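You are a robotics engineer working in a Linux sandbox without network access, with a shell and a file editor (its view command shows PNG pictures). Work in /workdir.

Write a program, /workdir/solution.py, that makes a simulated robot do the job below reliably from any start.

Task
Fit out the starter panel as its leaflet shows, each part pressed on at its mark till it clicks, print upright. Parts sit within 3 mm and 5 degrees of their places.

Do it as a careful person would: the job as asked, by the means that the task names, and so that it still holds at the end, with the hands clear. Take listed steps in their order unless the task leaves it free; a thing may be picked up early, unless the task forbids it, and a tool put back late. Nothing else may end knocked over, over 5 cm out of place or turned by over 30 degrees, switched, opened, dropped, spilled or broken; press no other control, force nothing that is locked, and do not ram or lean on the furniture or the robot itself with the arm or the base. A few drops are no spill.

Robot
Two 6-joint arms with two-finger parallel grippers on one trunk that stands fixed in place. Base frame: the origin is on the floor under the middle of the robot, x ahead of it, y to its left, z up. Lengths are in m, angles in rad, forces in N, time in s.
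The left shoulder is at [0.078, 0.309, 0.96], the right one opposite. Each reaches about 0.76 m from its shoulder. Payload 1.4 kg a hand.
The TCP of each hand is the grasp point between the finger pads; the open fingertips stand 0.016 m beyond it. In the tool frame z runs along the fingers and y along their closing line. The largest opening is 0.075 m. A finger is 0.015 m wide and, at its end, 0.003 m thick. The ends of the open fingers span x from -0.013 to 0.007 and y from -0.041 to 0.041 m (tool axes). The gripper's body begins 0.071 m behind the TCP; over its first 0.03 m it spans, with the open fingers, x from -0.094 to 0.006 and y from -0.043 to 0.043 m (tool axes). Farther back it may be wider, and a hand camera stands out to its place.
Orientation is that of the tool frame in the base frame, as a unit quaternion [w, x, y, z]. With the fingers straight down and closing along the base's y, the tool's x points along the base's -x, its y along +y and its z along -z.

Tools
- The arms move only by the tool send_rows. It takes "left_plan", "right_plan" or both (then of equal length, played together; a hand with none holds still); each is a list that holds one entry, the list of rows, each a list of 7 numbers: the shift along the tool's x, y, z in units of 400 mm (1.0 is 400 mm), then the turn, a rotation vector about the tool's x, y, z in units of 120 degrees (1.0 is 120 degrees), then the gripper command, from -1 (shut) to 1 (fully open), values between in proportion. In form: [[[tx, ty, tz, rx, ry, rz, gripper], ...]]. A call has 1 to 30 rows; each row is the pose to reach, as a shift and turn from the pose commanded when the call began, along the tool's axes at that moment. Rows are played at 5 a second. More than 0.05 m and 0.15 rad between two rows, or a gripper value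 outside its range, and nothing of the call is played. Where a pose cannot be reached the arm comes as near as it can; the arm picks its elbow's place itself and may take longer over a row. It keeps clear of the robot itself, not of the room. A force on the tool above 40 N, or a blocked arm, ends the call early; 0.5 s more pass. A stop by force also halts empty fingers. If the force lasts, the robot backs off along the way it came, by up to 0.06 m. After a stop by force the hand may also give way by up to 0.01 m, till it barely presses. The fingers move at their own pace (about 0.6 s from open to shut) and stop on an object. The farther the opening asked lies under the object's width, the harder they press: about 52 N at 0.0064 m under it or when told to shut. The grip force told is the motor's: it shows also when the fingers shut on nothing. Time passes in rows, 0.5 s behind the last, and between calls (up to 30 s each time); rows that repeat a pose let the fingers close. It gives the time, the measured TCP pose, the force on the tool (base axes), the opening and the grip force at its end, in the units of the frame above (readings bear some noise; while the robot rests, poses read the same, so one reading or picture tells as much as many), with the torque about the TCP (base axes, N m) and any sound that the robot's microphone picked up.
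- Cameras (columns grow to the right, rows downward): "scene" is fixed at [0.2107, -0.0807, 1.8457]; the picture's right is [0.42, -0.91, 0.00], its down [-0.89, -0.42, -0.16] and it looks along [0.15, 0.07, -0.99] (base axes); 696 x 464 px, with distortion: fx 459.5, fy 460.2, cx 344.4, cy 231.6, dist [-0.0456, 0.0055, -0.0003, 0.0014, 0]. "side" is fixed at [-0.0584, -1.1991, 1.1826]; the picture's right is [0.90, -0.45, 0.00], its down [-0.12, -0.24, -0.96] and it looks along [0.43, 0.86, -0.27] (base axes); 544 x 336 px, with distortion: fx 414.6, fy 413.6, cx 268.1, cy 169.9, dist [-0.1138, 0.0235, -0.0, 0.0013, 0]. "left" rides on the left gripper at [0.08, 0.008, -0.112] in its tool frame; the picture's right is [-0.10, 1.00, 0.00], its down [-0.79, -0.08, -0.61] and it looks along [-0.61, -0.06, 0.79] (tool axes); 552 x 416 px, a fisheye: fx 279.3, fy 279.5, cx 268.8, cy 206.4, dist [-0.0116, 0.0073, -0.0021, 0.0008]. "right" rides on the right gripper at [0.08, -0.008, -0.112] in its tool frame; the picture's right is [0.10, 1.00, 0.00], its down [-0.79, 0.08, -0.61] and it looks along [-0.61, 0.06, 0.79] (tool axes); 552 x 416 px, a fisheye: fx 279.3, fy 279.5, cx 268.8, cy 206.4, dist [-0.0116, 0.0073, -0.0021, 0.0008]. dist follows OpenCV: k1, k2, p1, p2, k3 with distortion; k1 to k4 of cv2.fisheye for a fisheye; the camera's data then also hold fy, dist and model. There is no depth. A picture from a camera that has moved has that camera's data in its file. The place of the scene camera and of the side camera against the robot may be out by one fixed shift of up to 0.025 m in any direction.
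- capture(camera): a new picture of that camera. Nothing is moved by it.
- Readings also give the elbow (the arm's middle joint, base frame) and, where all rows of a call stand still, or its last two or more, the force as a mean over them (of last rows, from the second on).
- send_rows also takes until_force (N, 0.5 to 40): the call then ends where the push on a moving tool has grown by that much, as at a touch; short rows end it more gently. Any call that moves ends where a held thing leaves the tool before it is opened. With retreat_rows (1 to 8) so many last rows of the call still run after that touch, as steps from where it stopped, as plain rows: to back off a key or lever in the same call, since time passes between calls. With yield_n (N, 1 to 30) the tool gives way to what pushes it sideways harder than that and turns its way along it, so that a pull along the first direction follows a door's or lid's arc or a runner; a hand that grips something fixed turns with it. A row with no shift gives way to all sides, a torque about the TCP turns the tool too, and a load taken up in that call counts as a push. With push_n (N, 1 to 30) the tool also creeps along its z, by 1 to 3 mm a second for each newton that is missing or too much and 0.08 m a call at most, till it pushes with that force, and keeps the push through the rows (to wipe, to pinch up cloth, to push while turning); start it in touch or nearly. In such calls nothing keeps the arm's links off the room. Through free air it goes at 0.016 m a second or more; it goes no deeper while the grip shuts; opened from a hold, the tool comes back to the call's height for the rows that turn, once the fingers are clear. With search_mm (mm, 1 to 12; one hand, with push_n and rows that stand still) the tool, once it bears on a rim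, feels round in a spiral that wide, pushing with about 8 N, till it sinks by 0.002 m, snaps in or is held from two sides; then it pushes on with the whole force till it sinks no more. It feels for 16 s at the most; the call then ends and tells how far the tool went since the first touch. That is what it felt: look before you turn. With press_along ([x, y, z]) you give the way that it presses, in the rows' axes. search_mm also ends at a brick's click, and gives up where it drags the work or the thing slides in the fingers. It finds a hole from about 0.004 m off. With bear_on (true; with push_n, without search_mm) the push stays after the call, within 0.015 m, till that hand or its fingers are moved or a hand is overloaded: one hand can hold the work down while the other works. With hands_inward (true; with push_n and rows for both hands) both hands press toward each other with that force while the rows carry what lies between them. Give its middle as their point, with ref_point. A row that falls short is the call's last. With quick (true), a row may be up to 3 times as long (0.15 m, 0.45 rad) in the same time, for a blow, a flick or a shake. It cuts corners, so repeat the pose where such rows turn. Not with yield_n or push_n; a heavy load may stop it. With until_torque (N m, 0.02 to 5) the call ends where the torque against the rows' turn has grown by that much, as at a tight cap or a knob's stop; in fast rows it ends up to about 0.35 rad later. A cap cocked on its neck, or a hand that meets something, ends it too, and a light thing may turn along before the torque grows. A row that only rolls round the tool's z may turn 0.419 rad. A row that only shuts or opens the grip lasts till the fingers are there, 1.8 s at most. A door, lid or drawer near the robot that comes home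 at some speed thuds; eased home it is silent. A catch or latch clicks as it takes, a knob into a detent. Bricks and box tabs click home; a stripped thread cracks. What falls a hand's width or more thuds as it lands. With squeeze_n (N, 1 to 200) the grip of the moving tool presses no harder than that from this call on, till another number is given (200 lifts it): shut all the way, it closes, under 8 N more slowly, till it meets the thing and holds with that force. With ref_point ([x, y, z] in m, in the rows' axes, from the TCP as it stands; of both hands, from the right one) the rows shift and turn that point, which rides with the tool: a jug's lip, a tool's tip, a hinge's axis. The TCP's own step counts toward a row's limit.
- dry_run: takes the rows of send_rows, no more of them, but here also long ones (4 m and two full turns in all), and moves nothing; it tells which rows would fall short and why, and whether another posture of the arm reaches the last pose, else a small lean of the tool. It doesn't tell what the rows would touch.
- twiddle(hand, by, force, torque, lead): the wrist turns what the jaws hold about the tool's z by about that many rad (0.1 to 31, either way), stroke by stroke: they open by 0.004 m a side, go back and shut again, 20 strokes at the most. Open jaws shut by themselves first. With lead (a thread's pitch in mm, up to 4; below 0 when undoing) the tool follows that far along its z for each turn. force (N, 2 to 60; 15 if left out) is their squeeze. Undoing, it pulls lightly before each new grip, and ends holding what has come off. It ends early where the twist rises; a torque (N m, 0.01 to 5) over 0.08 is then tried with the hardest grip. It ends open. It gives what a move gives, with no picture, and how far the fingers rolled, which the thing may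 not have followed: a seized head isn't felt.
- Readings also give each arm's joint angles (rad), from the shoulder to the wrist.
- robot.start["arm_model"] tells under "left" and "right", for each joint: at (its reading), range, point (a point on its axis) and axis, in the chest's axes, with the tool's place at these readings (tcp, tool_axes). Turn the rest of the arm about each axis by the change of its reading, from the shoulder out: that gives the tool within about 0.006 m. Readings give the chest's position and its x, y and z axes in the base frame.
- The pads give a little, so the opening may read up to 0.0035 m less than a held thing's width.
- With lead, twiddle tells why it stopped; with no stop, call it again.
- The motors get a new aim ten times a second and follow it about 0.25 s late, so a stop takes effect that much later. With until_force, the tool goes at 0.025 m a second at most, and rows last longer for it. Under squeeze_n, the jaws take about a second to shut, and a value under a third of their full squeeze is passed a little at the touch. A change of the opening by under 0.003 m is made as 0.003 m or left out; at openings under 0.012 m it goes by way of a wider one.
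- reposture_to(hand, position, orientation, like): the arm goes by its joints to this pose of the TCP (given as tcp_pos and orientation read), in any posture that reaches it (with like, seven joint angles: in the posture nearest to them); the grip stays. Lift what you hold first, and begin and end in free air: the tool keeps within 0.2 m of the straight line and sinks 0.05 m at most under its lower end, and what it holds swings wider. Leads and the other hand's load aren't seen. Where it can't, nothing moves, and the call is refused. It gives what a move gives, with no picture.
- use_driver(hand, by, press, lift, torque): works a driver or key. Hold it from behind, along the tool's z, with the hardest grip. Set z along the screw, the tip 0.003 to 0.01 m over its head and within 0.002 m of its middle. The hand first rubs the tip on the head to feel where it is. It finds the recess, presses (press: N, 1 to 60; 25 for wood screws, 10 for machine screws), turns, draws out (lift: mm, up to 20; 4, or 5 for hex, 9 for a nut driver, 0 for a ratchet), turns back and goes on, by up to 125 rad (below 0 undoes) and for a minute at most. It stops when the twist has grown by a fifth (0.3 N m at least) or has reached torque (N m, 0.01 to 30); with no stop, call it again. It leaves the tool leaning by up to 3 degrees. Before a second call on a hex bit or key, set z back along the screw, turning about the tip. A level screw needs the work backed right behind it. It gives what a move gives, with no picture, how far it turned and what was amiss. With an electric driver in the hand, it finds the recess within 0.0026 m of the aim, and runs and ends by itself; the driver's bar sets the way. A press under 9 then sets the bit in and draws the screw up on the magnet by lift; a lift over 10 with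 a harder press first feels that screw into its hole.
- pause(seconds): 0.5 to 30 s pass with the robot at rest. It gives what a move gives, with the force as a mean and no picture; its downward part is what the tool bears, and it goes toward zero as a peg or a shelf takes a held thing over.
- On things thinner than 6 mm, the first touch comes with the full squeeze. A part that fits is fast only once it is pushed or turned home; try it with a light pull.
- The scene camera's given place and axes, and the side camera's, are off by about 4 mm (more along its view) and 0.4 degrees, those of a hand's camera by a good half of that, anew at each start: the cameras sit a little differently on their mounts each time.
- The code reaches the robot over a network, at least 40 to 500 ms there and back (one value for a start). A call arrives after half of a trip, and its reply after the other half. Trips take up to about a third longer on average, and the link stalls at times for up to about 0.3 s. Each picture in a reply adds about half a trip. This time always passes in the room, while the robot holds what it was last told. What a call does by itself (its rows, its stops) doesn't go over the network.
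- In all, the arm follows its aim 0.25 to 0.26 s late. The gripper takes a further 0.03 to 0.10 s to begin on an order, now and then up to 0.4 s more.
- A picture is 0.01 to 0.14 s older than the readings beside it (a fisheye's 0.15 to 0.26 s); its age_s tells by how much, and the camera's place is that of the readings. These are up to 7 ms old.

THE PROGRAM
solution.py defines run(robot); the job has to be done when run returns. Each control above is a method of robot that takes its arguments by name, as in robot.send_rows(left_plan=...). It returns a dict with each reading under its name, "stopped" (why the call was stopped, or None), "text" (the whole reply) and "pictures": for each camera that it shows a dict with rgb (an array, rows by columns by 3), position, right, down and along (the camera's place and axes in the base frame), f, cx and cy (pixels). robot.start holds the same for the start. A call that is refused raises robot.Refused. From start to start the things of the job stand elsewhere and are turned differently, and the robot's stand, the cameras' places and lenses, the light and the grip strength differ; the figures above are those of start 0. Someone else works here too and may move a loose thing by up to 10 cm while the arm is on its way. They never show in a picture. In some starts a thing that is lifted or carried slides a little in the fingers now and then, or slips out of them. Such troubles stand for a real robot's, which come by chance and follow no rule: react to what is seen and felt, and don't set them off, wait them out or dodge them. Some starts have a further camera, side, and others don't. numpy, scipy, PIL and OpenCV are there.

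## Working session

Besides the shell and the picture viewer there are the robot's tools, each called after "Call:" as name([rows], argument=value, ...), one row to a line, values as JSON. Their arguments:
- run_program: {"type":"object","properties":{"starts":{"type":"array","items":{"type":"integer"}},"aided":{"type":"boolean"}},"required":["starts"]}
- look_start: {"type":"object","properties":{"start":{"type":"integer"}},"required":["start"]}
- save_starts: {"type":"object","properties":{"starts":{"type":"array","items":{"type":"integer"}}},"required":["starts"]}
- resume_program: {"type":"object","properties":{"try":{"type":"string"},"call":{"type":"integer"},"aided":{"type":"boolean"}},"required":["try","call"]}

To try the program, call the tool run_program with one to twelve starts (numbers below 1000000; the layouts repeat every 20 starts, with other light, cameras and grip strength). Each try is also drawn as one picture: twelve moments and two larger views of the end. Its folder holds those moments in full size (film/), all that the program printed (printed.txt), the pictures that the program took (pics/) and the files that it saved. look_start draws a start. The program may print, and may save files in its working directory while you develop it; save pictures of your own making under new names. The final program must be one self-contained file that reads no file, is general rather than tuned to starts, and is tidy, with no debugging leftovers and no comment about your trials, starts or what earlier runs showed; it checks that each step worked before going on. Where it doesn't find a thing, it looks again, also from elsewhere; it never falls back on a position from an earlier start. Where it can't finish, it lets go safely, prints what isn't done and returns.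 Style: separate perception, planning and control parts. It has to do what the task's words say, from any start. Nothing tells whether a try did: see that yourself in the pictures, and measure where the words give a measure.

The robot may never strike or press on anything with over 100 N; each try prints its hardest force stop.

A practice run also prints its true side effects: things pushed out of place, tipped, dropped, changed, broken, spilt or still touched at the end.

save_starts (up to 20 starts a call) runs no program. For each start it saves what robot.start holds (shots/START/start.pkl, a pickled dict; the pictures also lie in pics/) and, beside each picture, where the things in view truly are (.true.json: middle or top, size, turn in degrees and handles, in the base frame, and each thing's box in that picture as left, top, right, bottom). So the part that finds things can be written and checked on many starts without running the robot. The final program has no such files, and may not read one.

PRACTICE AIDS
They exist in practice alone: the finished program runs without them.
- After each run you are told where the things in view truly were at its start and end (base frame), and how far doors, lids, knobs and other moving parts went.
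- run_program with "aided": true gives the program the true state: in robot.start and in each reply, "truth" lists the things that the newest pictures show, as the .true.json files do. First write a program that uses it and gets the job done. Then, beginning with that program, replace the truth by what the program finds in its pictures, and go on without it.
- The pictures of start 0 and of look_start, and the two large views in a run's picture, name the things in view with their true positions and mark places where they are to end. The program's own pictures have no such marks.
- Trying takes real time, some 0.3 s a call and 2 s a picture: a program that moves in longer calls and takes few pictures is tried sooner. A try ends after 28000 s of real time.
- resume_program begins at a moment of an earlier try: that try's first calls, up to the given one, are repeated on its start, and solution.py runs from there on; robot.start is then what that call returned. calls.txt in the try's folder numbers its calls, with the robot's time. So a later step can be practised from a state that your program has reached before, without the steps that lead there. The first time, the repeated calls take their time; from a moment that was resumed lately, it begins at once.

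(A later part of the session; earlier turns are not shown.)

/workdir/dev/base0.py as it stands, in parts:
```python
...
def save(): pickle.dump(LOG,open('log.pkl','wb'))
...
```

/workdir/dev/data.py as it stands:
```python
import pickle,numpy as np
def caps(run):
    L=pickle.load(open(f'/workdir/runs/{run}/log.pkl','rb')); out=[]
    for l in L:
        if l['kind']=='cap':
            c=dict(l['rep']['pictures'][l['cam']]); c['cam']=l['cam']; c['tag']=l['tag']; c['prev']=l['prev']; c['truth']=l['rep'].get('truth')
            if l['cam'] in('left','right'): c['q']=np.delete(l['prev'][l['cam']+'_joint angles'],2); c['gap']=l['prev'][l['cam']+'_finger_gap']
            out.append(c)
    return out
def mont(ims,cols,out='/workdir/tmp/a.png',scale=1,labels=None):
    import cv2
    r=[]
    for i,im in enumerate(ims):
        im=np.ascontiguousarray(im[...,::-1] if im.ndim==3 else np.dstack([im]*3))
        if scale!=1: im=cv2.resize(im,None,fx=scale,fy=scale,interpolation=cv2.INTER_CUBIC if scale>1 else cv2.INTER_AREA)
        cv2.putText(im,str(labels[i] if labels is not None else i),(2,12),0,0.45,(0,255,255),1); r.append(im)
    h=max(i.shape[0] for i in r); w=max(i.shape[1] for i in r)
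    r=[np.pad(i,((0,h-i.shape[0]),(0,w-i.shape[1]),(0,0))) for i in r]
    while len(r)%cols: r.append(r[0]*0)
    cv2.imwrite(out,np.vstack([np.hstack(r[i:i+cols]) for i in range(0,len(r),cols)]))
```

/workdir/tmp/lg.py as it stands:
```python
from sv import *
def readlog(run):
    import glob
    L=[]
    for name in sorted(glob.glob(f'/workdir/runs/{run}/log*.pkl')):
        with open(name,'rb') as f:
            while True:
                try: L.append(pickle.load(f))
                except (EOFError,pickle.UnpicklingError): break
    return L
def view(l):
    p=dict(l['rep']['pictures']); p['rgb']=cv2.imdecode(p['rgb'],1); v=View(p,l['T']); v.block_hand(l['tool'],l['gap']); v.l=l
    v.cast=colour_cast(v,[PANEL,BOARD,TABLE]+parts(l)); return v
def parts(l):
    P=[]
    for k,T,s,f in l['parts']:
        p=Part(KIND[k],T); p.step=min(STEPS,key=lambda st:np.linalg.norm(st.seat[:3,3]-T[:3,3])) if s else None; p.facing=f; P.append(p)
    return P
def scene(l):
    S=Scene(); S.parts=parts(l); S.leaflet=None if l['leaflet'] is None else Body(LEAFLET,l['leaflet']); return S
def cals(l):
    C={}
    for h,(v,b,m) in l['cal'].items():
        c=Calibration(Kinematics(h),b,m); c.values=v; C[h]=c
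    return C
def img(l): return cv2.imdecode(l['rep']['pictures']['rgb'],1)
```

```bash
cd /workdir/tmp && sed -n 1,14p q4.py; cat sv.py | head -30; sed -n '/^# The kit/,/^# The robot.s kin/p' ../old/final_023.py | head -145
```

```text
from lg import *
np.set_printoptions(precision=1,formatter={'float':lambda x:'%5.1f'%x})
def world(L):
    c=[t for t in L[0]['rep']['truth'] if t['name']=='rail contactor'][0]['centre']
    E=[t for l in L[-40:] for t in l['rep'].get('truth',[]) if t['name']=='rail contactor']
    return pose(about(Z,-90),(c[0]+.055,c[1]-.185,.7368))
def trace(L,a,b):
    last=None
    for l in L[:b+1]:
        if 'step' in l: step=STEPS[l['step']]
        if 'held_T' in l: last=l
        if l['n']<a or last is None: continue
        seat=step.seat; h=last['cam']; c=cals(last)[h]; T=last['held_T']; r=l['rep']
        tr=[t for t in r.get('truth',[]) if NAMES.get(t['name']) is step.kind]
import os; os.environ['OPENBLAS_NUM_THREADS']='1'
import sys,pickle,time; sys.path[:0]=['/workdir/dev','/workdir/tmp']
from libn import *
from data import mont
np.set_printoptions(suppress=True,linewidth=200,precision=2)
NAMES={'wide breaker':WIDE_BREAKER,'narrow breaker':NARROW_BREAKER,'blue timer':TIMER,'relay socket':SOCKET,'end stop':END_STOP,'rail contactor':CONTACTOR,'overload relay':OVERLOAD,'grey terminal':GREY_TERMINAL,'blue terminal':BLUE_TERMINAL,'green terminal':GREEN_TERMINAL,'orange relay':RELAY,'black contact block':CONTACT_BLOCK}
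def load(run):
    L=pickle.load(open(f'/workdir/runs/{run}/log.pkl','rb')); V=[]
    for l in L:
        if l['kind']=='cap' and 'T' in l:
            v=View(l['rep']['pictures'][l['cam']],l['T'] if l['match']>.42 else l['T0']); v.block_hand(l['tool'] if l['match']>.42 else l['T0']@inverse(l['T'])@l['tool'],l['prev'][l['cam']+'_finger_gap']); v.l=l
            if l['match']>.42 or l['tag']!='cal': V.append(v)
    tr=L[0]['rep']['truth']; c=[t for t in tr if t['name']=='rail contactor'][0]['centre']
    W=pose(about(Z,-90),(c[0]+.055,c[1]-.185,.733))
    return V,[(NAMES[t['name']],apply(inverse(W),t['centre']),t) for t in tr],L
def overlay(v,bodies,others=(),crop=None,scale=2):
    o=Outline(v,bodies,others); uv=v.project(o.points)
    if crop is None:
        c=v.project(bodies[0].middle).astype(int); crop=(c[0]-70,c[1]-70,140,140)
    x,y,w,h=crop
    im=cv2.warpAffine(v.rgb.clip(0,255).astype('u1'),np.array([[scale,0,-x*scale],[0,scale,-y*scale]],float),(int(w*scale),int(h*scale)),flags=cv2.INTER_CUBIC)
    for u in (uv-(x,y))*scale: cv2.circle(im,tuple((u*8).round().astype(int)),6,(255,0,255),-1,cv2.LINE_AA,3)
    return im
KIND={s[0].name:s[0] for s in STEPS}
def gt(run):
    B=[]
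    for n,T,m in pickle.load(open('/workdir/tmp/gt.pkl','rb'))[run]:
        b=Body(KIND[n].shape,T); b.kind=KIND[n]; B.append(b)
    return B
RUNS=sorted(r for r in os.listdir('/workdir/runs') if r.startswith('009'))
# The kit.  The world frame is the panel's: the origin in the middle of the plate's
# face, x to the right along the rails, y towards the leaflet, z up.  A part's frame
# is the same when it sits upright, with the origin under its middle.
# =============================================================================

RAIL_Y, RAIL_SEAT, FIXED_STOP = 72, 0.4, (-94.4, -84.8)
BOARD_Z, TABLE_Z = -7.8 * MM, -16.8 * MM
SIDES = (-1, 1)


class Kind:
    """A kind of part; a symmetric one has no print and is the same when turned half round about its z."""

    def __init__(self, name, solids, patches=(), words=()):
        self.name, self.shape, self.symmetric = name, Shape(solids, patches), not words
        self.printed = Shape(solids, list(patches) + list(words))
        self.weight = 12500 * sum(np.diff(bounds, axis=0).prod() for _, bounds in solids)


class Part(Body):
    """One part.  `step` is the step that it has been fitted for, `facing` sums up the evidence that its pose has the
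    print the right way round, `fumbled` lists the tool poses (in its frame) of holds that came to nothing, and
    `visited` the poses it has been taken from."""

    def __init__(self, kind, T):
        super().__init__(kind.shape, T)
        self.kind, self.step, self.facing, self.fumbled, self.visited = kind, None, 0.0, [], []

    @property
    def print_known(self):
        return self.kind.symmetric or self.facing > 2


def rail_body(paint, width, length, height):
    """A housing on two feet that straddle the rail."""
    return [box(paint, width, length, (6.5, height))] + [
        box(paint, width, (side * 18, side * length / 2), (0, 6.5)) for side in SIDES]


def wire_holes(places, length, height, size):
    return [box("ink", around(x, size), (side * length / 2, side * (length / 2 - 1)), around(height, size))
            for x in places for side in SIDES]


def breaker(name, poles, toggle):
    width = 17.65 * len(poles)
    return Kind(name,
                rail_body("white", width, 80, 46) + [
                    box("white", width, 44.6, (46, 67.2)), box(toggle, width - 5.3, (-14.9, -7.3), (67.2, 73.8))],
                wire_holes(poles, 80, 34.5, 7.5) + [box("black", around(x, 10), (-17, 0.9), (66, 67.2)) for x in poles],
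                [box("grey", 13, (12.5, 16), (66, 67.2))])


def terminal(paint, label):
    return Kind(paint + " terminal", rail_body(paint, 11.8, 49.8, 35.8) + [box(paint, 11.8, 17.8, (35.8, 42.1))],
                [box(label, 9.6, 12.6, (41, 42.1))])


WIDE_BREAKER = breaker("wide breaker", (-17.7, 0, 17.7), "red")
NARROW_BREAKER = breaker("narrow breaker", (0,), "black")
TIMER = Kind("timer",
             rail_body("navy", 21.8, 80, 45.8) + [
                 box("navy", 21.8, 44.6, (45.8, 66.9)), box("white", 13.5, around(7.5, 13), (66.9, 70.2))],
             wire_holes((-5, 5), 80, 36, 6), [box("grey", 17, (-14.5, -10), (66, 66.9))])
CONTACTOR = Kind("contactor",
                 rail_body("black", 44.8, 76, 29.9) + [
                     box("light", 44.8, 76, (29.9, 53.9)), box("light", 44.8, 45.9, (53.9, 74)),
                     box("blue", 24, 17.5, (74, 78.8))],
                 wire_holes((-16.6, -5.5, 5.5, 16.6), 76, 43, 6),
                 [box("slate", around(x, 7), (16, 20.3), (73, 74)) for x in (-15.4, -5.1, 5.1, 15.4)]
                 + [box("slate", x, (-18.8, -14.3), (73, 74)) for x in ((-16, 4), (6, 9), (11.3, 15.8))])
OVERLOAD = Kind("overload relay",
                rail_body("slate", 44.8, 72, 47.7) + [
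                    box("light", 44.8, 42, (47.7, 70)), box("blue", around(-11, 12), around(3, 12), (70, 72.8)),
                    box("red", around(6.7, 7), around(7.6, 7), (70, 72.8)),
                    box("blue", around(15.4, 7), around(7.6, 7), (70, 72.8))],
                words=[box("slate", 33, (-14.5, -10.5), (69, 70))])
SOCKET = Kind("relay socket", rail_body("black", 26.9, 58, 19.8) + [box("black", 26.9, 32, (19.8, 29.9))],
              [box("slot", around(side * 6.5, 2.6), 21, (29, 29.9)) for side in SIDES])
CONTACT_BLOCK = Kind("contact block", [box("black", 43.9, 46, (0, 23.8)), box("black", 43.9, 19.8, (23.8, 32.3))],
                     [box("white", 35, 12.7, (31, 32.3))])
RELAY = Kind("orange relay", [box("orange", 20.4, 26.6, (9.9, 41)), box("black", 20.4, 26.6, (6.2, 9.9)),
                              box("unknown", 13.4, 20, (0, 6.2))])
GREY_TERMINAL, BLUE_TERMINAL = terminal("grey", "white"), terminal("blue", "white")
GREEN_TERMINAL = terminal("green", "yellow")
END_STOP = Kind("end stop", rail_body("black", 9.5, 47.8, 32.4), [box("light", 4.6, 4.6, (32, 32.4))])
COVER = Kind("duct cover", [box("duct", 190, 29.6, (8.4, 10))] + [
    box("duct", 190, (side * 12.8, side * 14.8), (0, 8.4)) for side in SIDES])


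# A step of the leaflet: the part's kind and place, the height over that place at which it meets the rim of
# what it goes on, and the earlier step whose part that is, if any.
Step = collections.namedtuple("Step", "kind seat rim base")


def rail_steps(y, *places):
    return [Step(kind, shift(np.array([x, y, RAIL_SEAT]) * MM), 6.9 * MM, None) for kind, x in places]


def step_on(base_kind, kind, height, rim):
    base = next(step for step in STEPS if step.kind is base_kind)
    return Step(kind, base.seat @ shift(height * MM * Z), rim * MM, base)


STEPS = rail_steps(RAIL_Y, (WIDE_BREAKER, -57.8), (NARROW_BREAKER, -22.0), (NARROW_BREAKER, -3.8), (TIMER, 16.7),
                   (SOCKET, 41.8), (END_STOP, 60.7))
STEPS += rail_steps(-RAIL_Y, (CONTACTOR, -61.8), (OVERLOAD, -16.2), (GREY_TERMINAL, 12.9), (GREY_TERMINAL, 25.5),
                    (GREY_TERMINAL, 38.1), (BLUE_TERMINAL, 50.7), (GREEN_TERMINAL, 63.3), (END_STOP, 74.6))
STEPS += [step_on(CONTACTOR, CONTACT_BLOCK, 74, 4.8), step_on(SOCKET, RELAY, 23.8, 6.1),
          Step(COVER, shift(21.6 * MM * Z), 8.4 * MM, None)]

MARKS = {1: (-84.1, -31.1, -13.0, 5.3, 28.0, 55.6, 65.6), -1: (-84.0, -38.9, 6.7, 19.4, 31.9, 44.5, 57.2, 69.6, 79.7)}


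def panel_shape():
    """The plate with its printed marks, two rails with their fixed stops, and the toothed duct."""
    solids = [box("steel", 219, 251.2, (-3, 0)), box("unknown", 207, 239, (-30, -0.5)), box("slate", 190, 24.6, (0, 1.5))]
    patches, lines = [], []
    for side in SIDES:
        y, marks = side * RAIL_Y, MARKS[side]
        solids += [box("steel", 200, around(y, 26.4), (0, 0.9)), box("black", FIXED_STOP, around(y, 47.5), (1, 33.2)),
                   box("slate", 190, (side * 11, side * 12.3), (0, 6.5)),
                   box("unknown", 190, (side * 11, side * 12.3), (6.5, 30))]
        patches += [box("ink", around(-62.1 + 25 * k, 13.7), around(y, 5), (0.5, 0.9)) for k in range(6)]
        for edge in SIDES:
            solids += [box("steel", 200, (y + edge * 12.4, y + edge * 13.2), (0, 6.3)),
                       box("steel", 200, (y + edge * 12.4, y + edge * 17.3), (6.3, 7.3))]
            lines += [((marks[0], y + edge * 41.7, 0), (marks[-1], y + edge * 41.7, 0))]
            lines += [((x, y + edge * 20, 0), (x, y + edge * 40, 0)) for x in marks]
    return Shape(solids, patches, lines, spacing=5 * MM)


PANEL = Body(panel_shape(), pose())
BOARD = Body(Shape([box("wood", 740, (-195, 135), (-16.8, -7.8))], spacing=12 * MM), pose())
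TABLE = Body(Shape([box("table", 3000, 3000, (-60, -16.8))], spacing=1), pose())
LEAFLET = Shape([box("paper", 420, (0, 2), (0, 297)), box("unknown", 330, (2, 110), (0, 200))], spacing=12 * MM)
HALF_TURN = pose(about(Z, 180))
ATTITUDES = [np.eye(3)] + [about(axis, angle) for axis in (Y, X) for angle in (90, -90)] + [about(X, 180)]


# =============================================================================
# The robot's kinematics and hull, in its own base frame.  All take batches.
```

```bash
cd /workdir/tmp && sed -n 14,40p q4.py; python q4.py 025_start120 880,946 | cut -c1-190
```

```text
        tr=[t for t in r.get('truth',[]) if NAMES.get(t['name']) is step.kind]
        t=min(tr,key=lambda t:np.linalg.norm(apply(inverse(W),t['centre'])-apply(T,step.kind.shape.middle))) if tr else None
        TR=['true',(apply(inverse(W),t['centre'])-apply(seat,step.kind.shape.middle))*1000,t.get('yaw'),t.get('tilt')] if t else []
        if 'T' in l:
            print(l['n'],'  seen',(T[:3,3]-seat[:3,3])*1000,*TR,r.get('heard','')); continue
        e=l.get('follow') or l.get('nudge'); q=e[4] if e else np.delete(r[h+'_joint angles'],2)
        T=last['tool']@inverse(c.tool(last['q'],0,last['torques']))@c.tool(q,0,l['tq'])@inverse(last['tool'])@T
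        J=c.jacobian(q,apply(inverse(last['tool']),last['held_T'][:3,3]))[:3]
        print(l['n'],'f' if 'follow' in l else 'n' if 'nudge' in l else ' ','read',(T[:3,3]-seat[:3,3])*1000,*TR,'ask %.0f'%(l['tq']@np.linalg.pinv(J))[2],'Fz %.0f'%r[h+'_wrist_force'][2],r.get('heard',''),(r['stopped'] or '')[:50])
if __name__=='__main__':
  for s in sys.argv[1:]:
    if 'start' in s:
        L=readlog(s); W=world(L); continue
    trace(L,*map(int,s.split(','))); print()
880   seen [202.1 152.7  45.7] true [196.2 153.0  46.4] -90.0 0 
881 f read [  7.4   0.3  52.8] true [  6.2   2.0  54.4] -90.0 4 ask 0 Fz -3  
882   seen [  9.4   1.9  53.3] true [  6.2   2.0  54.4] -90.0 4 
883 f read [  5.4   1.6  18.4] true [  2.2   2.0  20.4] -91.0 4 ask 0 Fz 1  
884 n read [  6.4   2.0  16.8] true [  1.2   2.0  18.4] -91.0 3 ask 0 Fz -3  
885 n read [  6.5   2.3  16.0] true [  1.2   1.0  18.4] -90.0 3 ask 0 Fz -1  
886 n read [  6.3   2.8  16.7] true [  1.2   2.0  18.4] -91.0 3 ask 0 Fz -2  
887 n read [  7.2   2.9  16.4] true [  1.2   2.0  18.4] -90.0 4 ask 0 Fz 2  
888 n read [  6.3   2.4  16.2] true [  1.2   2.0  18.4] -91.0 3 ask 0 Fz -2  
889 n read [  6.8   2.8  14.7] true [  1.2   2.0  17.4] -90.0 4 ask 0 Fz 1  
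890 n read [  5.5   2.3  15.4] true [  1.2   2.0  17.4] -90.0 4 ask 0 Fz -3  
891   seen [  4.8   2.3  16.0] true [  1.2   2.0  17.4] -90.0 4 
892 f read [  4.8   2.1   8.9] true [  1.2   2.0  10.4] -91.0 4 ask 0 Fz 1  
893 n read [  5.3   2.6   9.2] true [  1.2   2.0  10.4] -91.0 4 ask 0 Fz -3  
894 n read [  5.2   2.6   9.2] true [  1.2   2.0  10.4] -91.0 4 ask 0 Fz -2  
895 n read [  5.3   2.7   9.1] true [  1.2   2.0  10.4] -91.0 4 ask 0 Fz -1  
896   seen [  5.0   2.0   8.9] true [  1.2   2.0  10.4] -91.0 4 
897 n read [  5.6   2.3   9.0] true [  1.2   2.0  10.4] -91.0 4 ask 0 Fz -1  
898 n read [  5.6   2.3   8.9] true [  1.2   2.0  10.4] -91.0 4 ask 0 Fz -2  
899 n read [  5.4   2.2   8.8] true [  1.2   2.0   9.4] -91.0 4 ask 0 Fz -2  
900   seen [  5.1   2.0   8.6] true [  1.2   2.0   9.4] -91.0 4 
901 n read [  5.7   2.4   8.5] true [  1.2   2.0   9.4] -91.0 3 ask 0 Fz -1  
902 n read [  5.7   2.5   8.6] true [  1.2   2.0   9.4] -91.0 3 ask 0 Fz -2  
903 n read [  5.7   2.4   8.6] true [  1.2   2.0   9.4] -91.0 3 ask 0 Fz -2  
904   seen [  5.1   2.0   8.6] true [  1.2   2.0   9.4] -91.0 3 
905 n read [  6.6   0.8   4.9] true [  1.2   1.0   7.4] -91.0 4 ask 0 Fz 2  
906   read [  6.6   1.0   5.6] true [  1.2   1.0   7.4] -91.0 4 ask 0 Fz -2  
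907   read [  7.6   1.7   5.4] true [  1.2   1.0   7.4] -91.0 4 ask 0 Fz -2  
908 n read [  7.3   1.3   5.8] true [  1.2   1.0   7.4] -91.0 4 ask 0 Fz -0  
909   seen [  5.1   2.0   8.6] true [  1.2   1.0   7.4] -91.0 4 
910 f read [ 10.1   1.0  52.6] true [  3.2  -1.0  53.4] -90.0 4 ask 0 Fz -6  
911   seen [  7.1  -0.2  52.2] true [  3.2  -1.0  53.4] -90.0 4 
912 f read [  2.4   1.3  17.5] true [  1.2   3.0  20.4] -91.0 4 ask 0 Fz 2  
913 n read [  2.9   1.3  16.9] true [  1.2   2.0  18.4] -91.0 3 ask 0 Fz -2  
914 n read [  3.3   1.5  16.5] true [  1.2   2.0  19.4] -90.0 4 ask 0 Fz 2  
915 n read [  3.5   0.7  16.3] true [  1.2   2.0  18.4] -91.0 4 ask 0 Fz -1  
916   seen [  5.0   2.0  17.3] true [  1.2   2.0  18.4] -91.0 4 
917 f read [  4.1   1.9   8.2] true [  1.2   2.0   9.4] -91.0 4 ask 0 Fz -0  
918 n read [  4.6   2.3   8.5] true [  1.2   2.0   9.4] -91.0 4 ask 0 Fz -1  
919 n read [  4.5   2.1   8.5] true [  1.2   2.0   9.4] -91.0 4 ask 0 Fz -2  
920 n read [  4.4   2.4   8.5] true [  1.2   2.0   9.4] -91.0 4 ask 0 Fz -2  
921   seen [  5.1   1.7   8.1] true [  1.2   2.0   9.4] -91.0 4 
922 f read [  5.1   1.7   8.1] true [  1.2   2.0   9.4] -91.0 4 ask 0 Fz -1  
923 n read [  5.7   2.1   8.2] true [  1.2   2.0   9.4] -91.0 4 ask 0 Fz -1  
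924 n read [  5.6   2.1   8.2] true [  1.2   2.0   9.4] -91.0 4 ask 0 Fz -2  
925 n read [  5.7   2.2   8.4] true [  1.2   2.0   9.4] -91.0 4 ask 0 Fz -2  
926   seen [  5.0   1.8   8.2] true [  1.2   2.0   9.4] -91.0 4 
927 f read [  5.0   1.8   8.2] true [  1.2   2.0   9.4] -91.0 4 ask 0 Fz -2  
928 n read [  5.6   2.2   8.1] true [  1.2   2.0   9.4] -91.0 4 ask 0 Fz -2  
929 n read [  5.5   2.3   8.2] true [  1.2   2.0   9.4] -91.0 4 ask 0 Fz -1  
930 n read [  5.6   2.2   7.8] true [  1.2   2.0   9.4] -91.0 3 ask 0 Fz -2  
931   seen [  4.9   1.8   7.9] true [  1.2   2.0   9.4] -91.0 3 
932 n read [  6.4   1.1   5.2] true [  1.2   1.0   7.4] -91.0 4 ask 0 Fz 2  
933   read [  6.2   1.6   6.6] true [  1.2   1.0   7.4] -91.0 4 ask 0 Fz -3  
934   read [  7.4   1.9   5.6] true [  1.2   1.0   7.4] -91.0 4 ask 0 Fz -1  
935 n read [  4.7   0.5   4.6] true [  1.2   1.0   6.4] -91.0 3 ask -12 Fz 10  
936 n read [  3.9   0.6   2.4] true [  1.2   1.0   3.4] -91.0 3 ask -18 Fz 15  
937 n read [  3.4  -2.2  -0.6] true [  1.2   1.0   1.4] -91.0 3 ask -25 Fz 20  
938 n read [  2.9  -4.5  -4.1] true [  1.2   1.0   1.4] -91.0 3 ask -31 Fz 27  
939 n read [  5.4   0.5  -0.9] true [  1.2   1.0   1.4] -91.0 3 ask 0 Fz 3  
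940   seen [  4.9   1.8   7.9] true [  1.2   1.0   1.4] -91.0 3 
941 f read [ 20.2   5.7  53.0] true [ 15.2   4.0  53.4] -89.0 2 ask 0 Fz -4  
942   seen [  5.9  11.3  52.5] true [ 15.2   4.0  53.4] -89.0 2 
943 f read [  6.2  -1.8  15.7] true [ 15.2  -9.0  18.4] -87.0 3 ask 0 Fz 1  
944 n read [  4.7  -0.1  15.8] true [ 15.2  -7.0  18.4] -87.0 3 ask 0 Fz -1  
945   seen [  5.9  11.3  52.5] true [ 15.2  -6.0  18.4] -88.0 3 
946 f read [  6.1   2.3  65.5] true [ 15.2  -5.0  66.4] -87.0 3 ask 0 Fz -5  
```

```bash
cd /workdir && tail -62 runs/024_start120/calls.txt | awk '{printf "%s:%s:%s ", $1,$2,substr($4,1,4)}'; echo; ls runs/024_start120/pics | grep png | sort -n | tail -60 | tr '\n' ' '; cat > tmp/u3.py <<'E'
import sys,glob,json,numpy as np
from PIL import Image,ImageDraw
run=sys.argv[1]; a,b,step=map(int,sys.argv[2].split(',')); cols=int(sys.argv[3]); w=1656//cols; h=w*416//552
fs=sorted(glob.glob(f'/workdir/runs/{run}/pics/*.png'),key=lambda f:int(f.split('/')[-1].split('_')[0]))
idx=list(range(len(fs)))[a:b or None:step]
M=Image.new('RGB',(w*cols,h*-(-len(idx)//cols)))
for i,k in enumerate(idx):
    f=fs[k]; im=Image.open(f).convert('RGB').resize((w,h),Image.LANCZOS); ImageDraw.Draw(im).text((2,2),'%d %s'%(k,f.split('/')[-1]),fill=(255,255,0)); M.paste(im,(i%cols*w,i//cols*h))
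M.save('/workdir/tmp/a.png')
E
python tmp/u3.py 024_start120 -48,0,1 8
```

```text
1393:2777.3:send 1394:2778.9:send 1395:2781.0:send 1396:2781.1:capt 1397:2802.4:send 1398:2802.6:capt 1399:2804.5:send 1400:2804.7:capt 1401:2806.4:send 1402:2807.4:send 1403:2809.1:send 1404:2811.1:send 1405:2811.2:capt 1406:2823.5:send 1407:2825.4:send 1408:2825.5:capt 1409:2826.6:send 1410:2827.9:send 1411:2829.1:send 1412:2830.8:send 1413:2832.8:send 1414:2833.0:capt 1415:2854.6:send 1416:2854.7:capt 1417:2856.7:send 1418:2856.9:capt 1419:2858.5:send 1420:2859.6:send 1421:2860.6:send 1422:2862.2:send 1423:2864.3:send 1424:2864.4:capt 1425:2878.9:send 1426:2883.6:send 1427:2885.0:send 1428:2887.1:send 1429:2887.3:capt 1430:2888.4:send 1431:2889.5:send 1432:2890.7:send 1433:2892.3:send 1434:2894.5:send 1435:2894.6:capt 1436:2922.4:send 1437:2924.5:send 1438:2924.6:capt 1439:2926.6:send 1440:2926.7:capt 1441:2928.3:send 1442:2930.0:send 1443:2932.1:send 1444:2932.2:capt 1445:2947.7:send 1446:2949.5:send 1447:2949.7:capt 1448:2950.8:send 1449:2952.1:send 1450:2953.3:send 1451:2955.2:send 1452:2957.2:send 1453:2957.4:capt 1454:2960.8:send 
1299_left.png 1304_left.png 1308_left.png 1315_left.png 1317_left.png 1319_left.png 1323_left.png 1326_left.png 1332_left.png 1335_left.png 1337_left.png 1343_left.png 1346_left.png 1352_left.png 1355_left.png 1357_left.png 1361_left.png 1365_left.png 1371_left.png 1373_left.png 1375_left.png 1381_left.png 1384_left.png 1390_left.png 1392_left.png 1394_left.png 1398_left.png 1403_left.png 1409_left.png 1411_left.png 1413_left.png 1417_left.png 1421_left.png 1427_left.png 1429_left.png 1431_left.png 1436_left.png 1439_left.png 1441_left.png 1448_left.png 1452_left.png 1454_left.png 1460_left.png 1463_left.png 1469_left.png 1471_left.png 1473_left.png 1478_left.png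 1481_left.png 1487_left.png 1489_left.png 1491_left.png 1497_left.png 1502_left.png 1509_left.png 1512_left.png 1514_left.png 1518_left.png 1521_left.png 1527_left.png 
```

View /workdir/tmp/a.png

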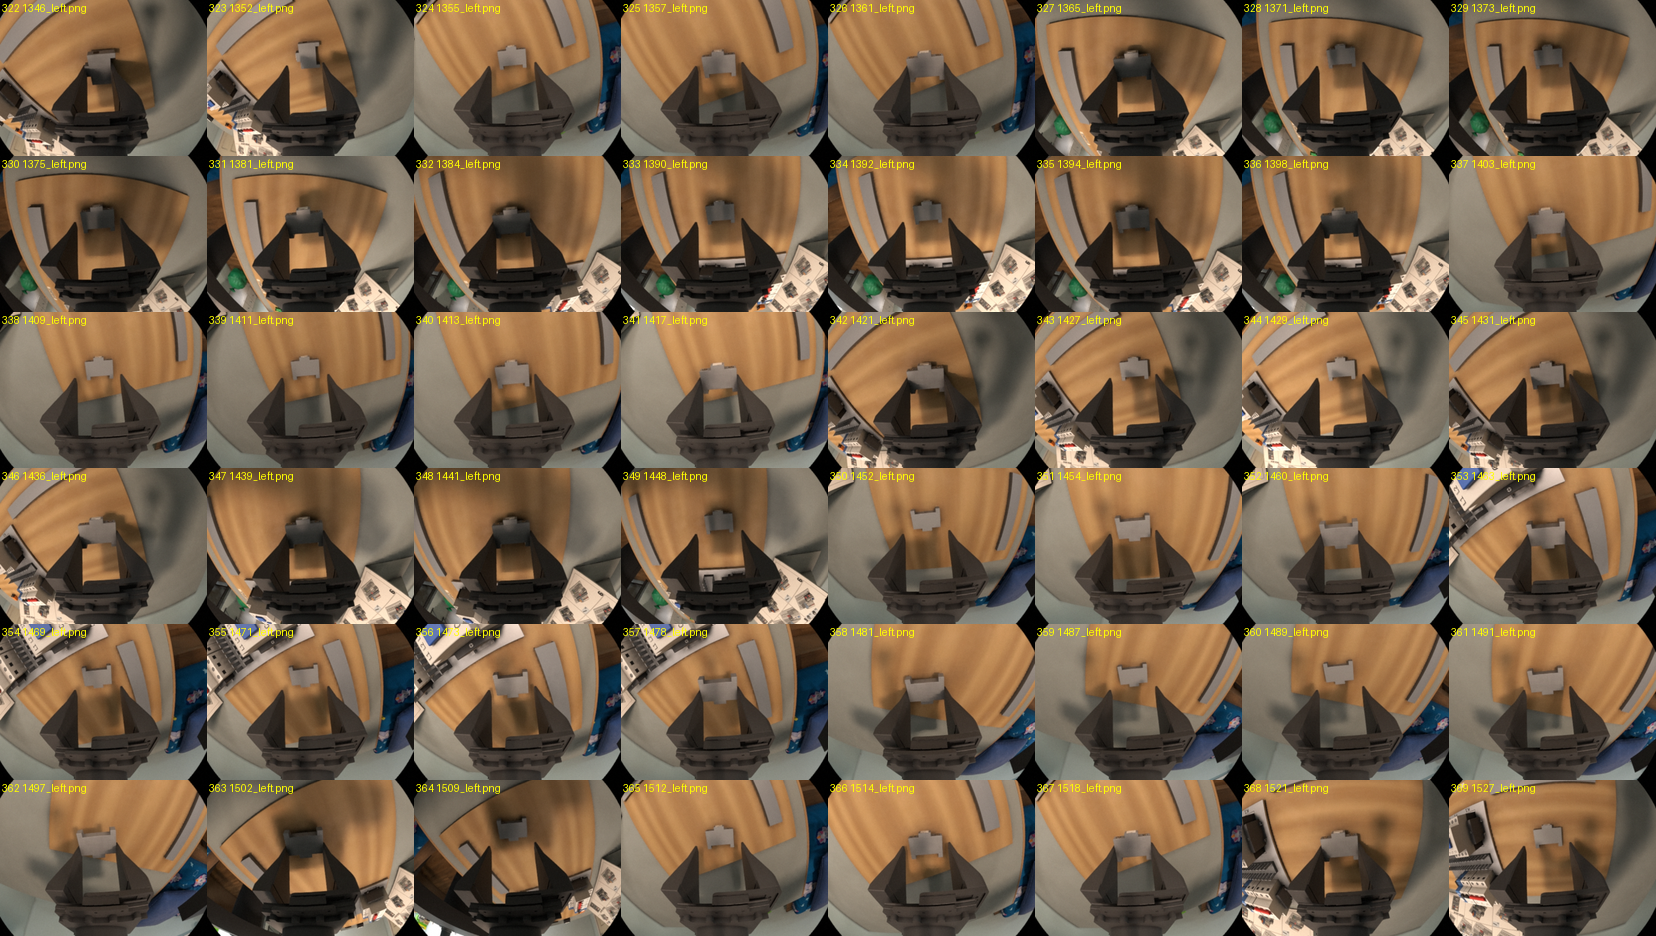

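```bash
cd /workdir && python tmp/u3.py 024_start120 -112,-48,1 8
```

```text
(no output)
```

View /workdir/tmp/a.png

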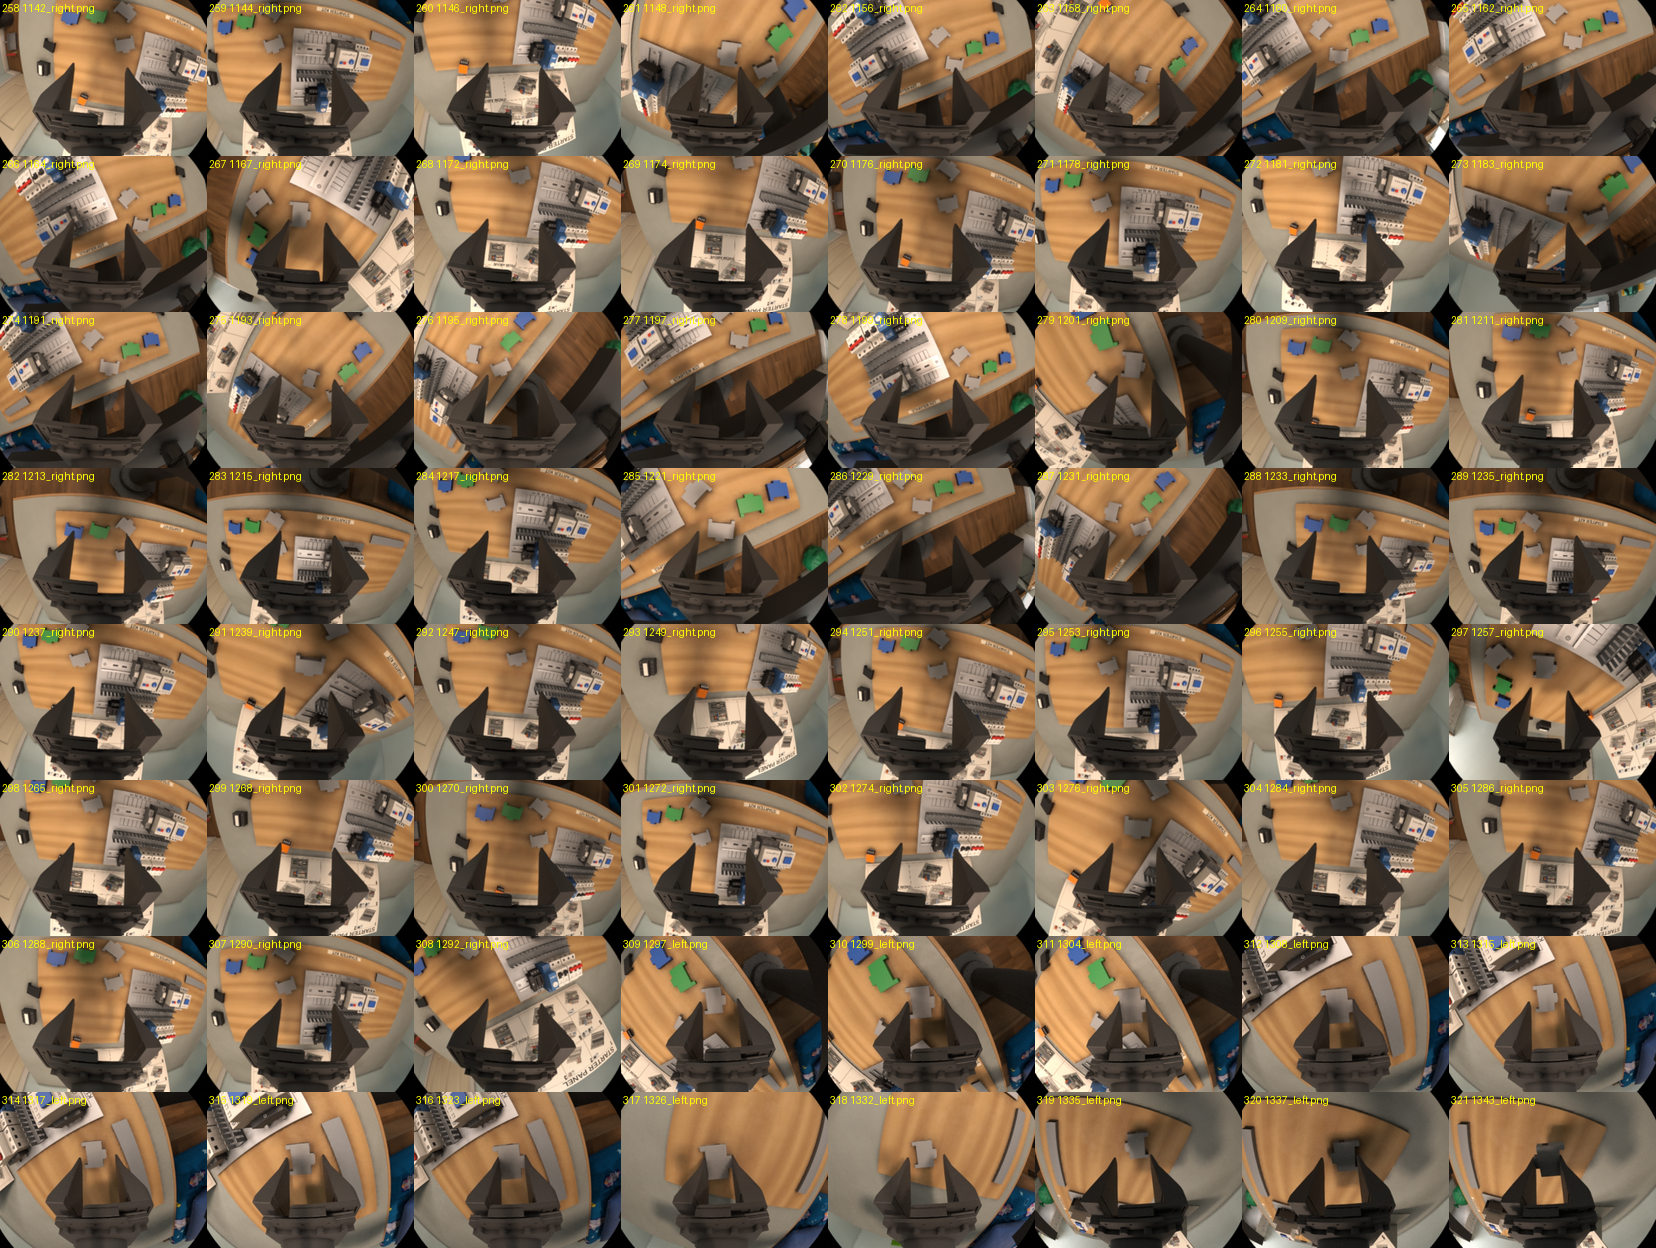

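```bash
cd /workdir && grep -n -v "send_rows$\|capture$" runs/024_start120/calls.txt | tail -22 | tr '\n' ';'; echo; awk '$1>=960 && $1<=1075 {printf "%s:%s:%s ", $1,$2,substr($4,1,1)}' runs/024_start120/calls.txt; python tmp/u3.py 024_start120 -144,-112,1 8; grep -l "out of reach" runs/0[12]*/out.txt; grep -h "out of reach" runs/02*/out.txt runs/01[4-9]*/out.txt | cut -c1-330 | head
```

```text
1:1 1.3 s reposture_to;3:3 5.2 s reposture_to;6:6 9.2 s reposture_to;42:42 85.1 s reposture_to;78:78 175.1 s reposture_to;139:139 274.9 s reposture_to;229:229 416.4 s reposture_to;249:249 452.9 s reposture_to;372:372 639.0 s reposture_to;397:397 676.2 s reposture_to;457:457 771.4 s reposture_to;479:479 811.7 s reposture_to;584:584 972.8 s reposture_to;605:605 1012.6 s reposture_to;816:816 1318.6 s reposture_to;858:858 1379.2 s reposture_to;945:945 1542.5 s reposture_to;985:985 1643.6 s reposture_to;1225:1225 2274.5 s reposture_to;
960:1571.1:s 961:1572.4:s 962:1573.6:s 963:1575.3:s 964:1577.3:s 965:1577.5:c 966:1598.5:s 967:1601.4:s 968:1601.5:c 969:1603.3:s 970:1603.5:c 971:1605.0:s 972:1606.7:s 973:1608.8:s 974:1608.9:c 975:1612.7:s 976:1614.8:s 977:1614.9:c 978:1616.1:s 979:1617.3:s 980:1618.5:s 981:1620.2:s 982:1622.3:s 983:1622.4:c 984:1642.7:s 985:1643.6:r 986:1648.3:s 987:1650.9:s 988:1651.1:c 989:1653.1:s 990:1653.2:c 991:1654.8:s 992:1656.5:s 993:1658.5:s 994:1658.7:c 995:1664.1:s 996:1669.0:s 997:1673.6:s 998:1676.3:s 999:1676.4:c 1000:1678.2:s 1001:1679.3:s 1002:1679.4:c 1003:1681.0:s 1004:1682.1:s 1005:1683.1:s 1006:1684.2:s 1007:1685.2:s 1008:1686.3:s 1009:1686.4:c 1010:1687.7:s 1011:1692.4:s 1012:1697.0:s 1013:1698.9:s 1014:1700.3:s 1015:1702.5:s 1016:1704.2:s 1017:1706.2:s 1018:1706.4:c 1019:1725.6:s 1020:1729.7:s 1021:1729.8:c 1022:1731.6:s 1023:1731.8:c 1024:1733.7:s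 1025:1733.9:c 1026:1735.8:s 1027:1736.0:c 1028:1737.8:s 1029:1737.9:c 1030:1763.7:s 1031:1763.9:c 1032:1765.9:s 1033:1767.0:s 1034:1768.1:s 1035:1769.1:s 1036:1770.8:s 1037:1772.8:s 1038:1774.9:s 1039:1775.1:c 1040:1776.9:s 1041:1777.0:c 1042:1778.8:s 1043:1779.0:c 1044:1781.0:s 1045:1781.1:c 1046:1783.1:s 1047:1783.3:c 1048:1809.0:s 1049:1809.2:c 1050:1811.2:s 1051:1812.8:s 1052:1814.9:s 1053:1818.0:s 1054:1818.1:c 1055:1819.9:s 1056:1820.0:c 1057:1821.8:s 1058:1822.0:c 1059:1823.9:s 1060:1824.1:c 1061:1826.1:s 1062:1826.2:c 1063:1851.6:s 1064:1851.8:c 1065:1853.8:s 1066:1854.9:s 1067:1856.0:s 1068:1857.0:s 1069:1858.7:s 1070:1860.8:s 1071:1862.7:s 1072:1863.0:c 1073:1864.8:s 1074:1864.9:c 1075:1866.9:s runs/010_start20/out.txt
runs/010_start37/out.txt
runs/011_start22/out.txt
runs/011_start4/out.txt
runs/016_start56/out.txt
runs/016_start58/out.txt
runs/016_start60/out.txt
runs/022_start67/out.txt
   !! 505 {'left hand out of reach, approached as far as the arm can': "row 3 (row 3: the arm would meet the robot's body; short by 0.012 m and 0.052 rad)"} None
  SETBACK the left arm fell short: out of reach
f2.6    !! 1212 {'left hand out of reach, approached as far as the arm can': "row 6 (row 6: the arm would meet the robot's body; short by 0.005 m and 0.0 rad)"} None
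  SETBACK the left arm fell short: out of reach
   !! 1093 {'left hand out of reach, approached as far as the arm can': "row 2 (row 2: the arm would meet the robot's body; short by 0.009 m and 0.017 rad)"} None
f1.9   SETBACK the left arm fell short: out of reach
   !! 865 {'right hand out of reach, approached as far as the arm can': "row 1 (row 1: the arm would meet the robot's body; short by 0.007 m and 0.017 rad)"} None
  SETBACK the right arm fell short: out of reach
   !! 879 {'right hand out of reach, approached as far as the arm can': "row 2 (row 2: the arm would meet the robot's body; short by 0.008 m and 0.035 rad)"} None
f2.4   SETBACK the right arm fell short: out of reach
```

View /workdir/tmp/a.png

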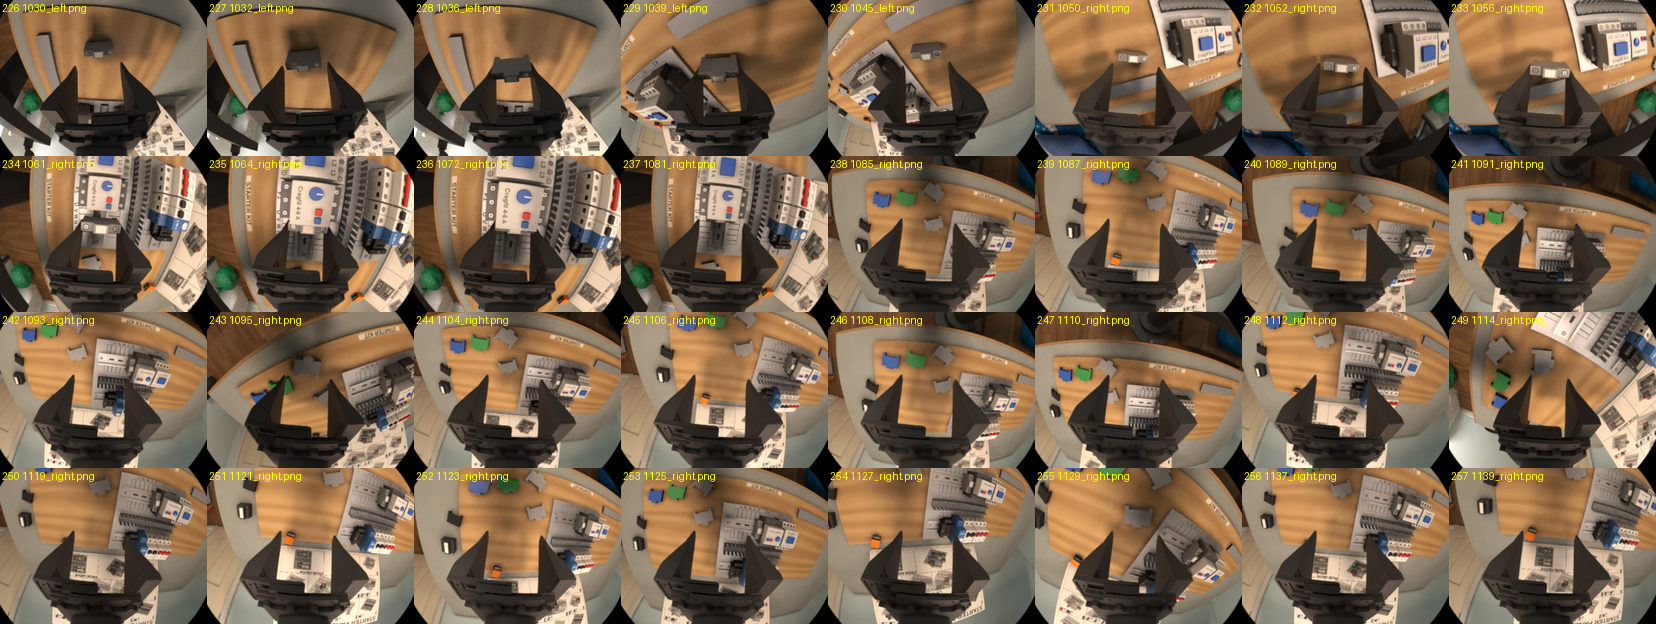

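```bash
cd /workdir && grep -n -v "send_rows$\|capture$" runs/024_start136/calls.txt | tail -22 | tr '\n' ';'; echo; python tmp/u3.py 024_start136 30,174,3 8
```

```text
1:1 0.8 s reposture_to;3:3 4.3 s reposture_to;6:6 8.4 s reposture_to;39:39 71.7 s reposture_to;74:74 164.8 s reposture_to;101:101 212.7 s reposture_to;134:134 274.3 s reposture_to;153:153 303.9 s reposture_to;722:722 1175.4 s reposture_to;745:745 1209.5 s reposture_to;
```

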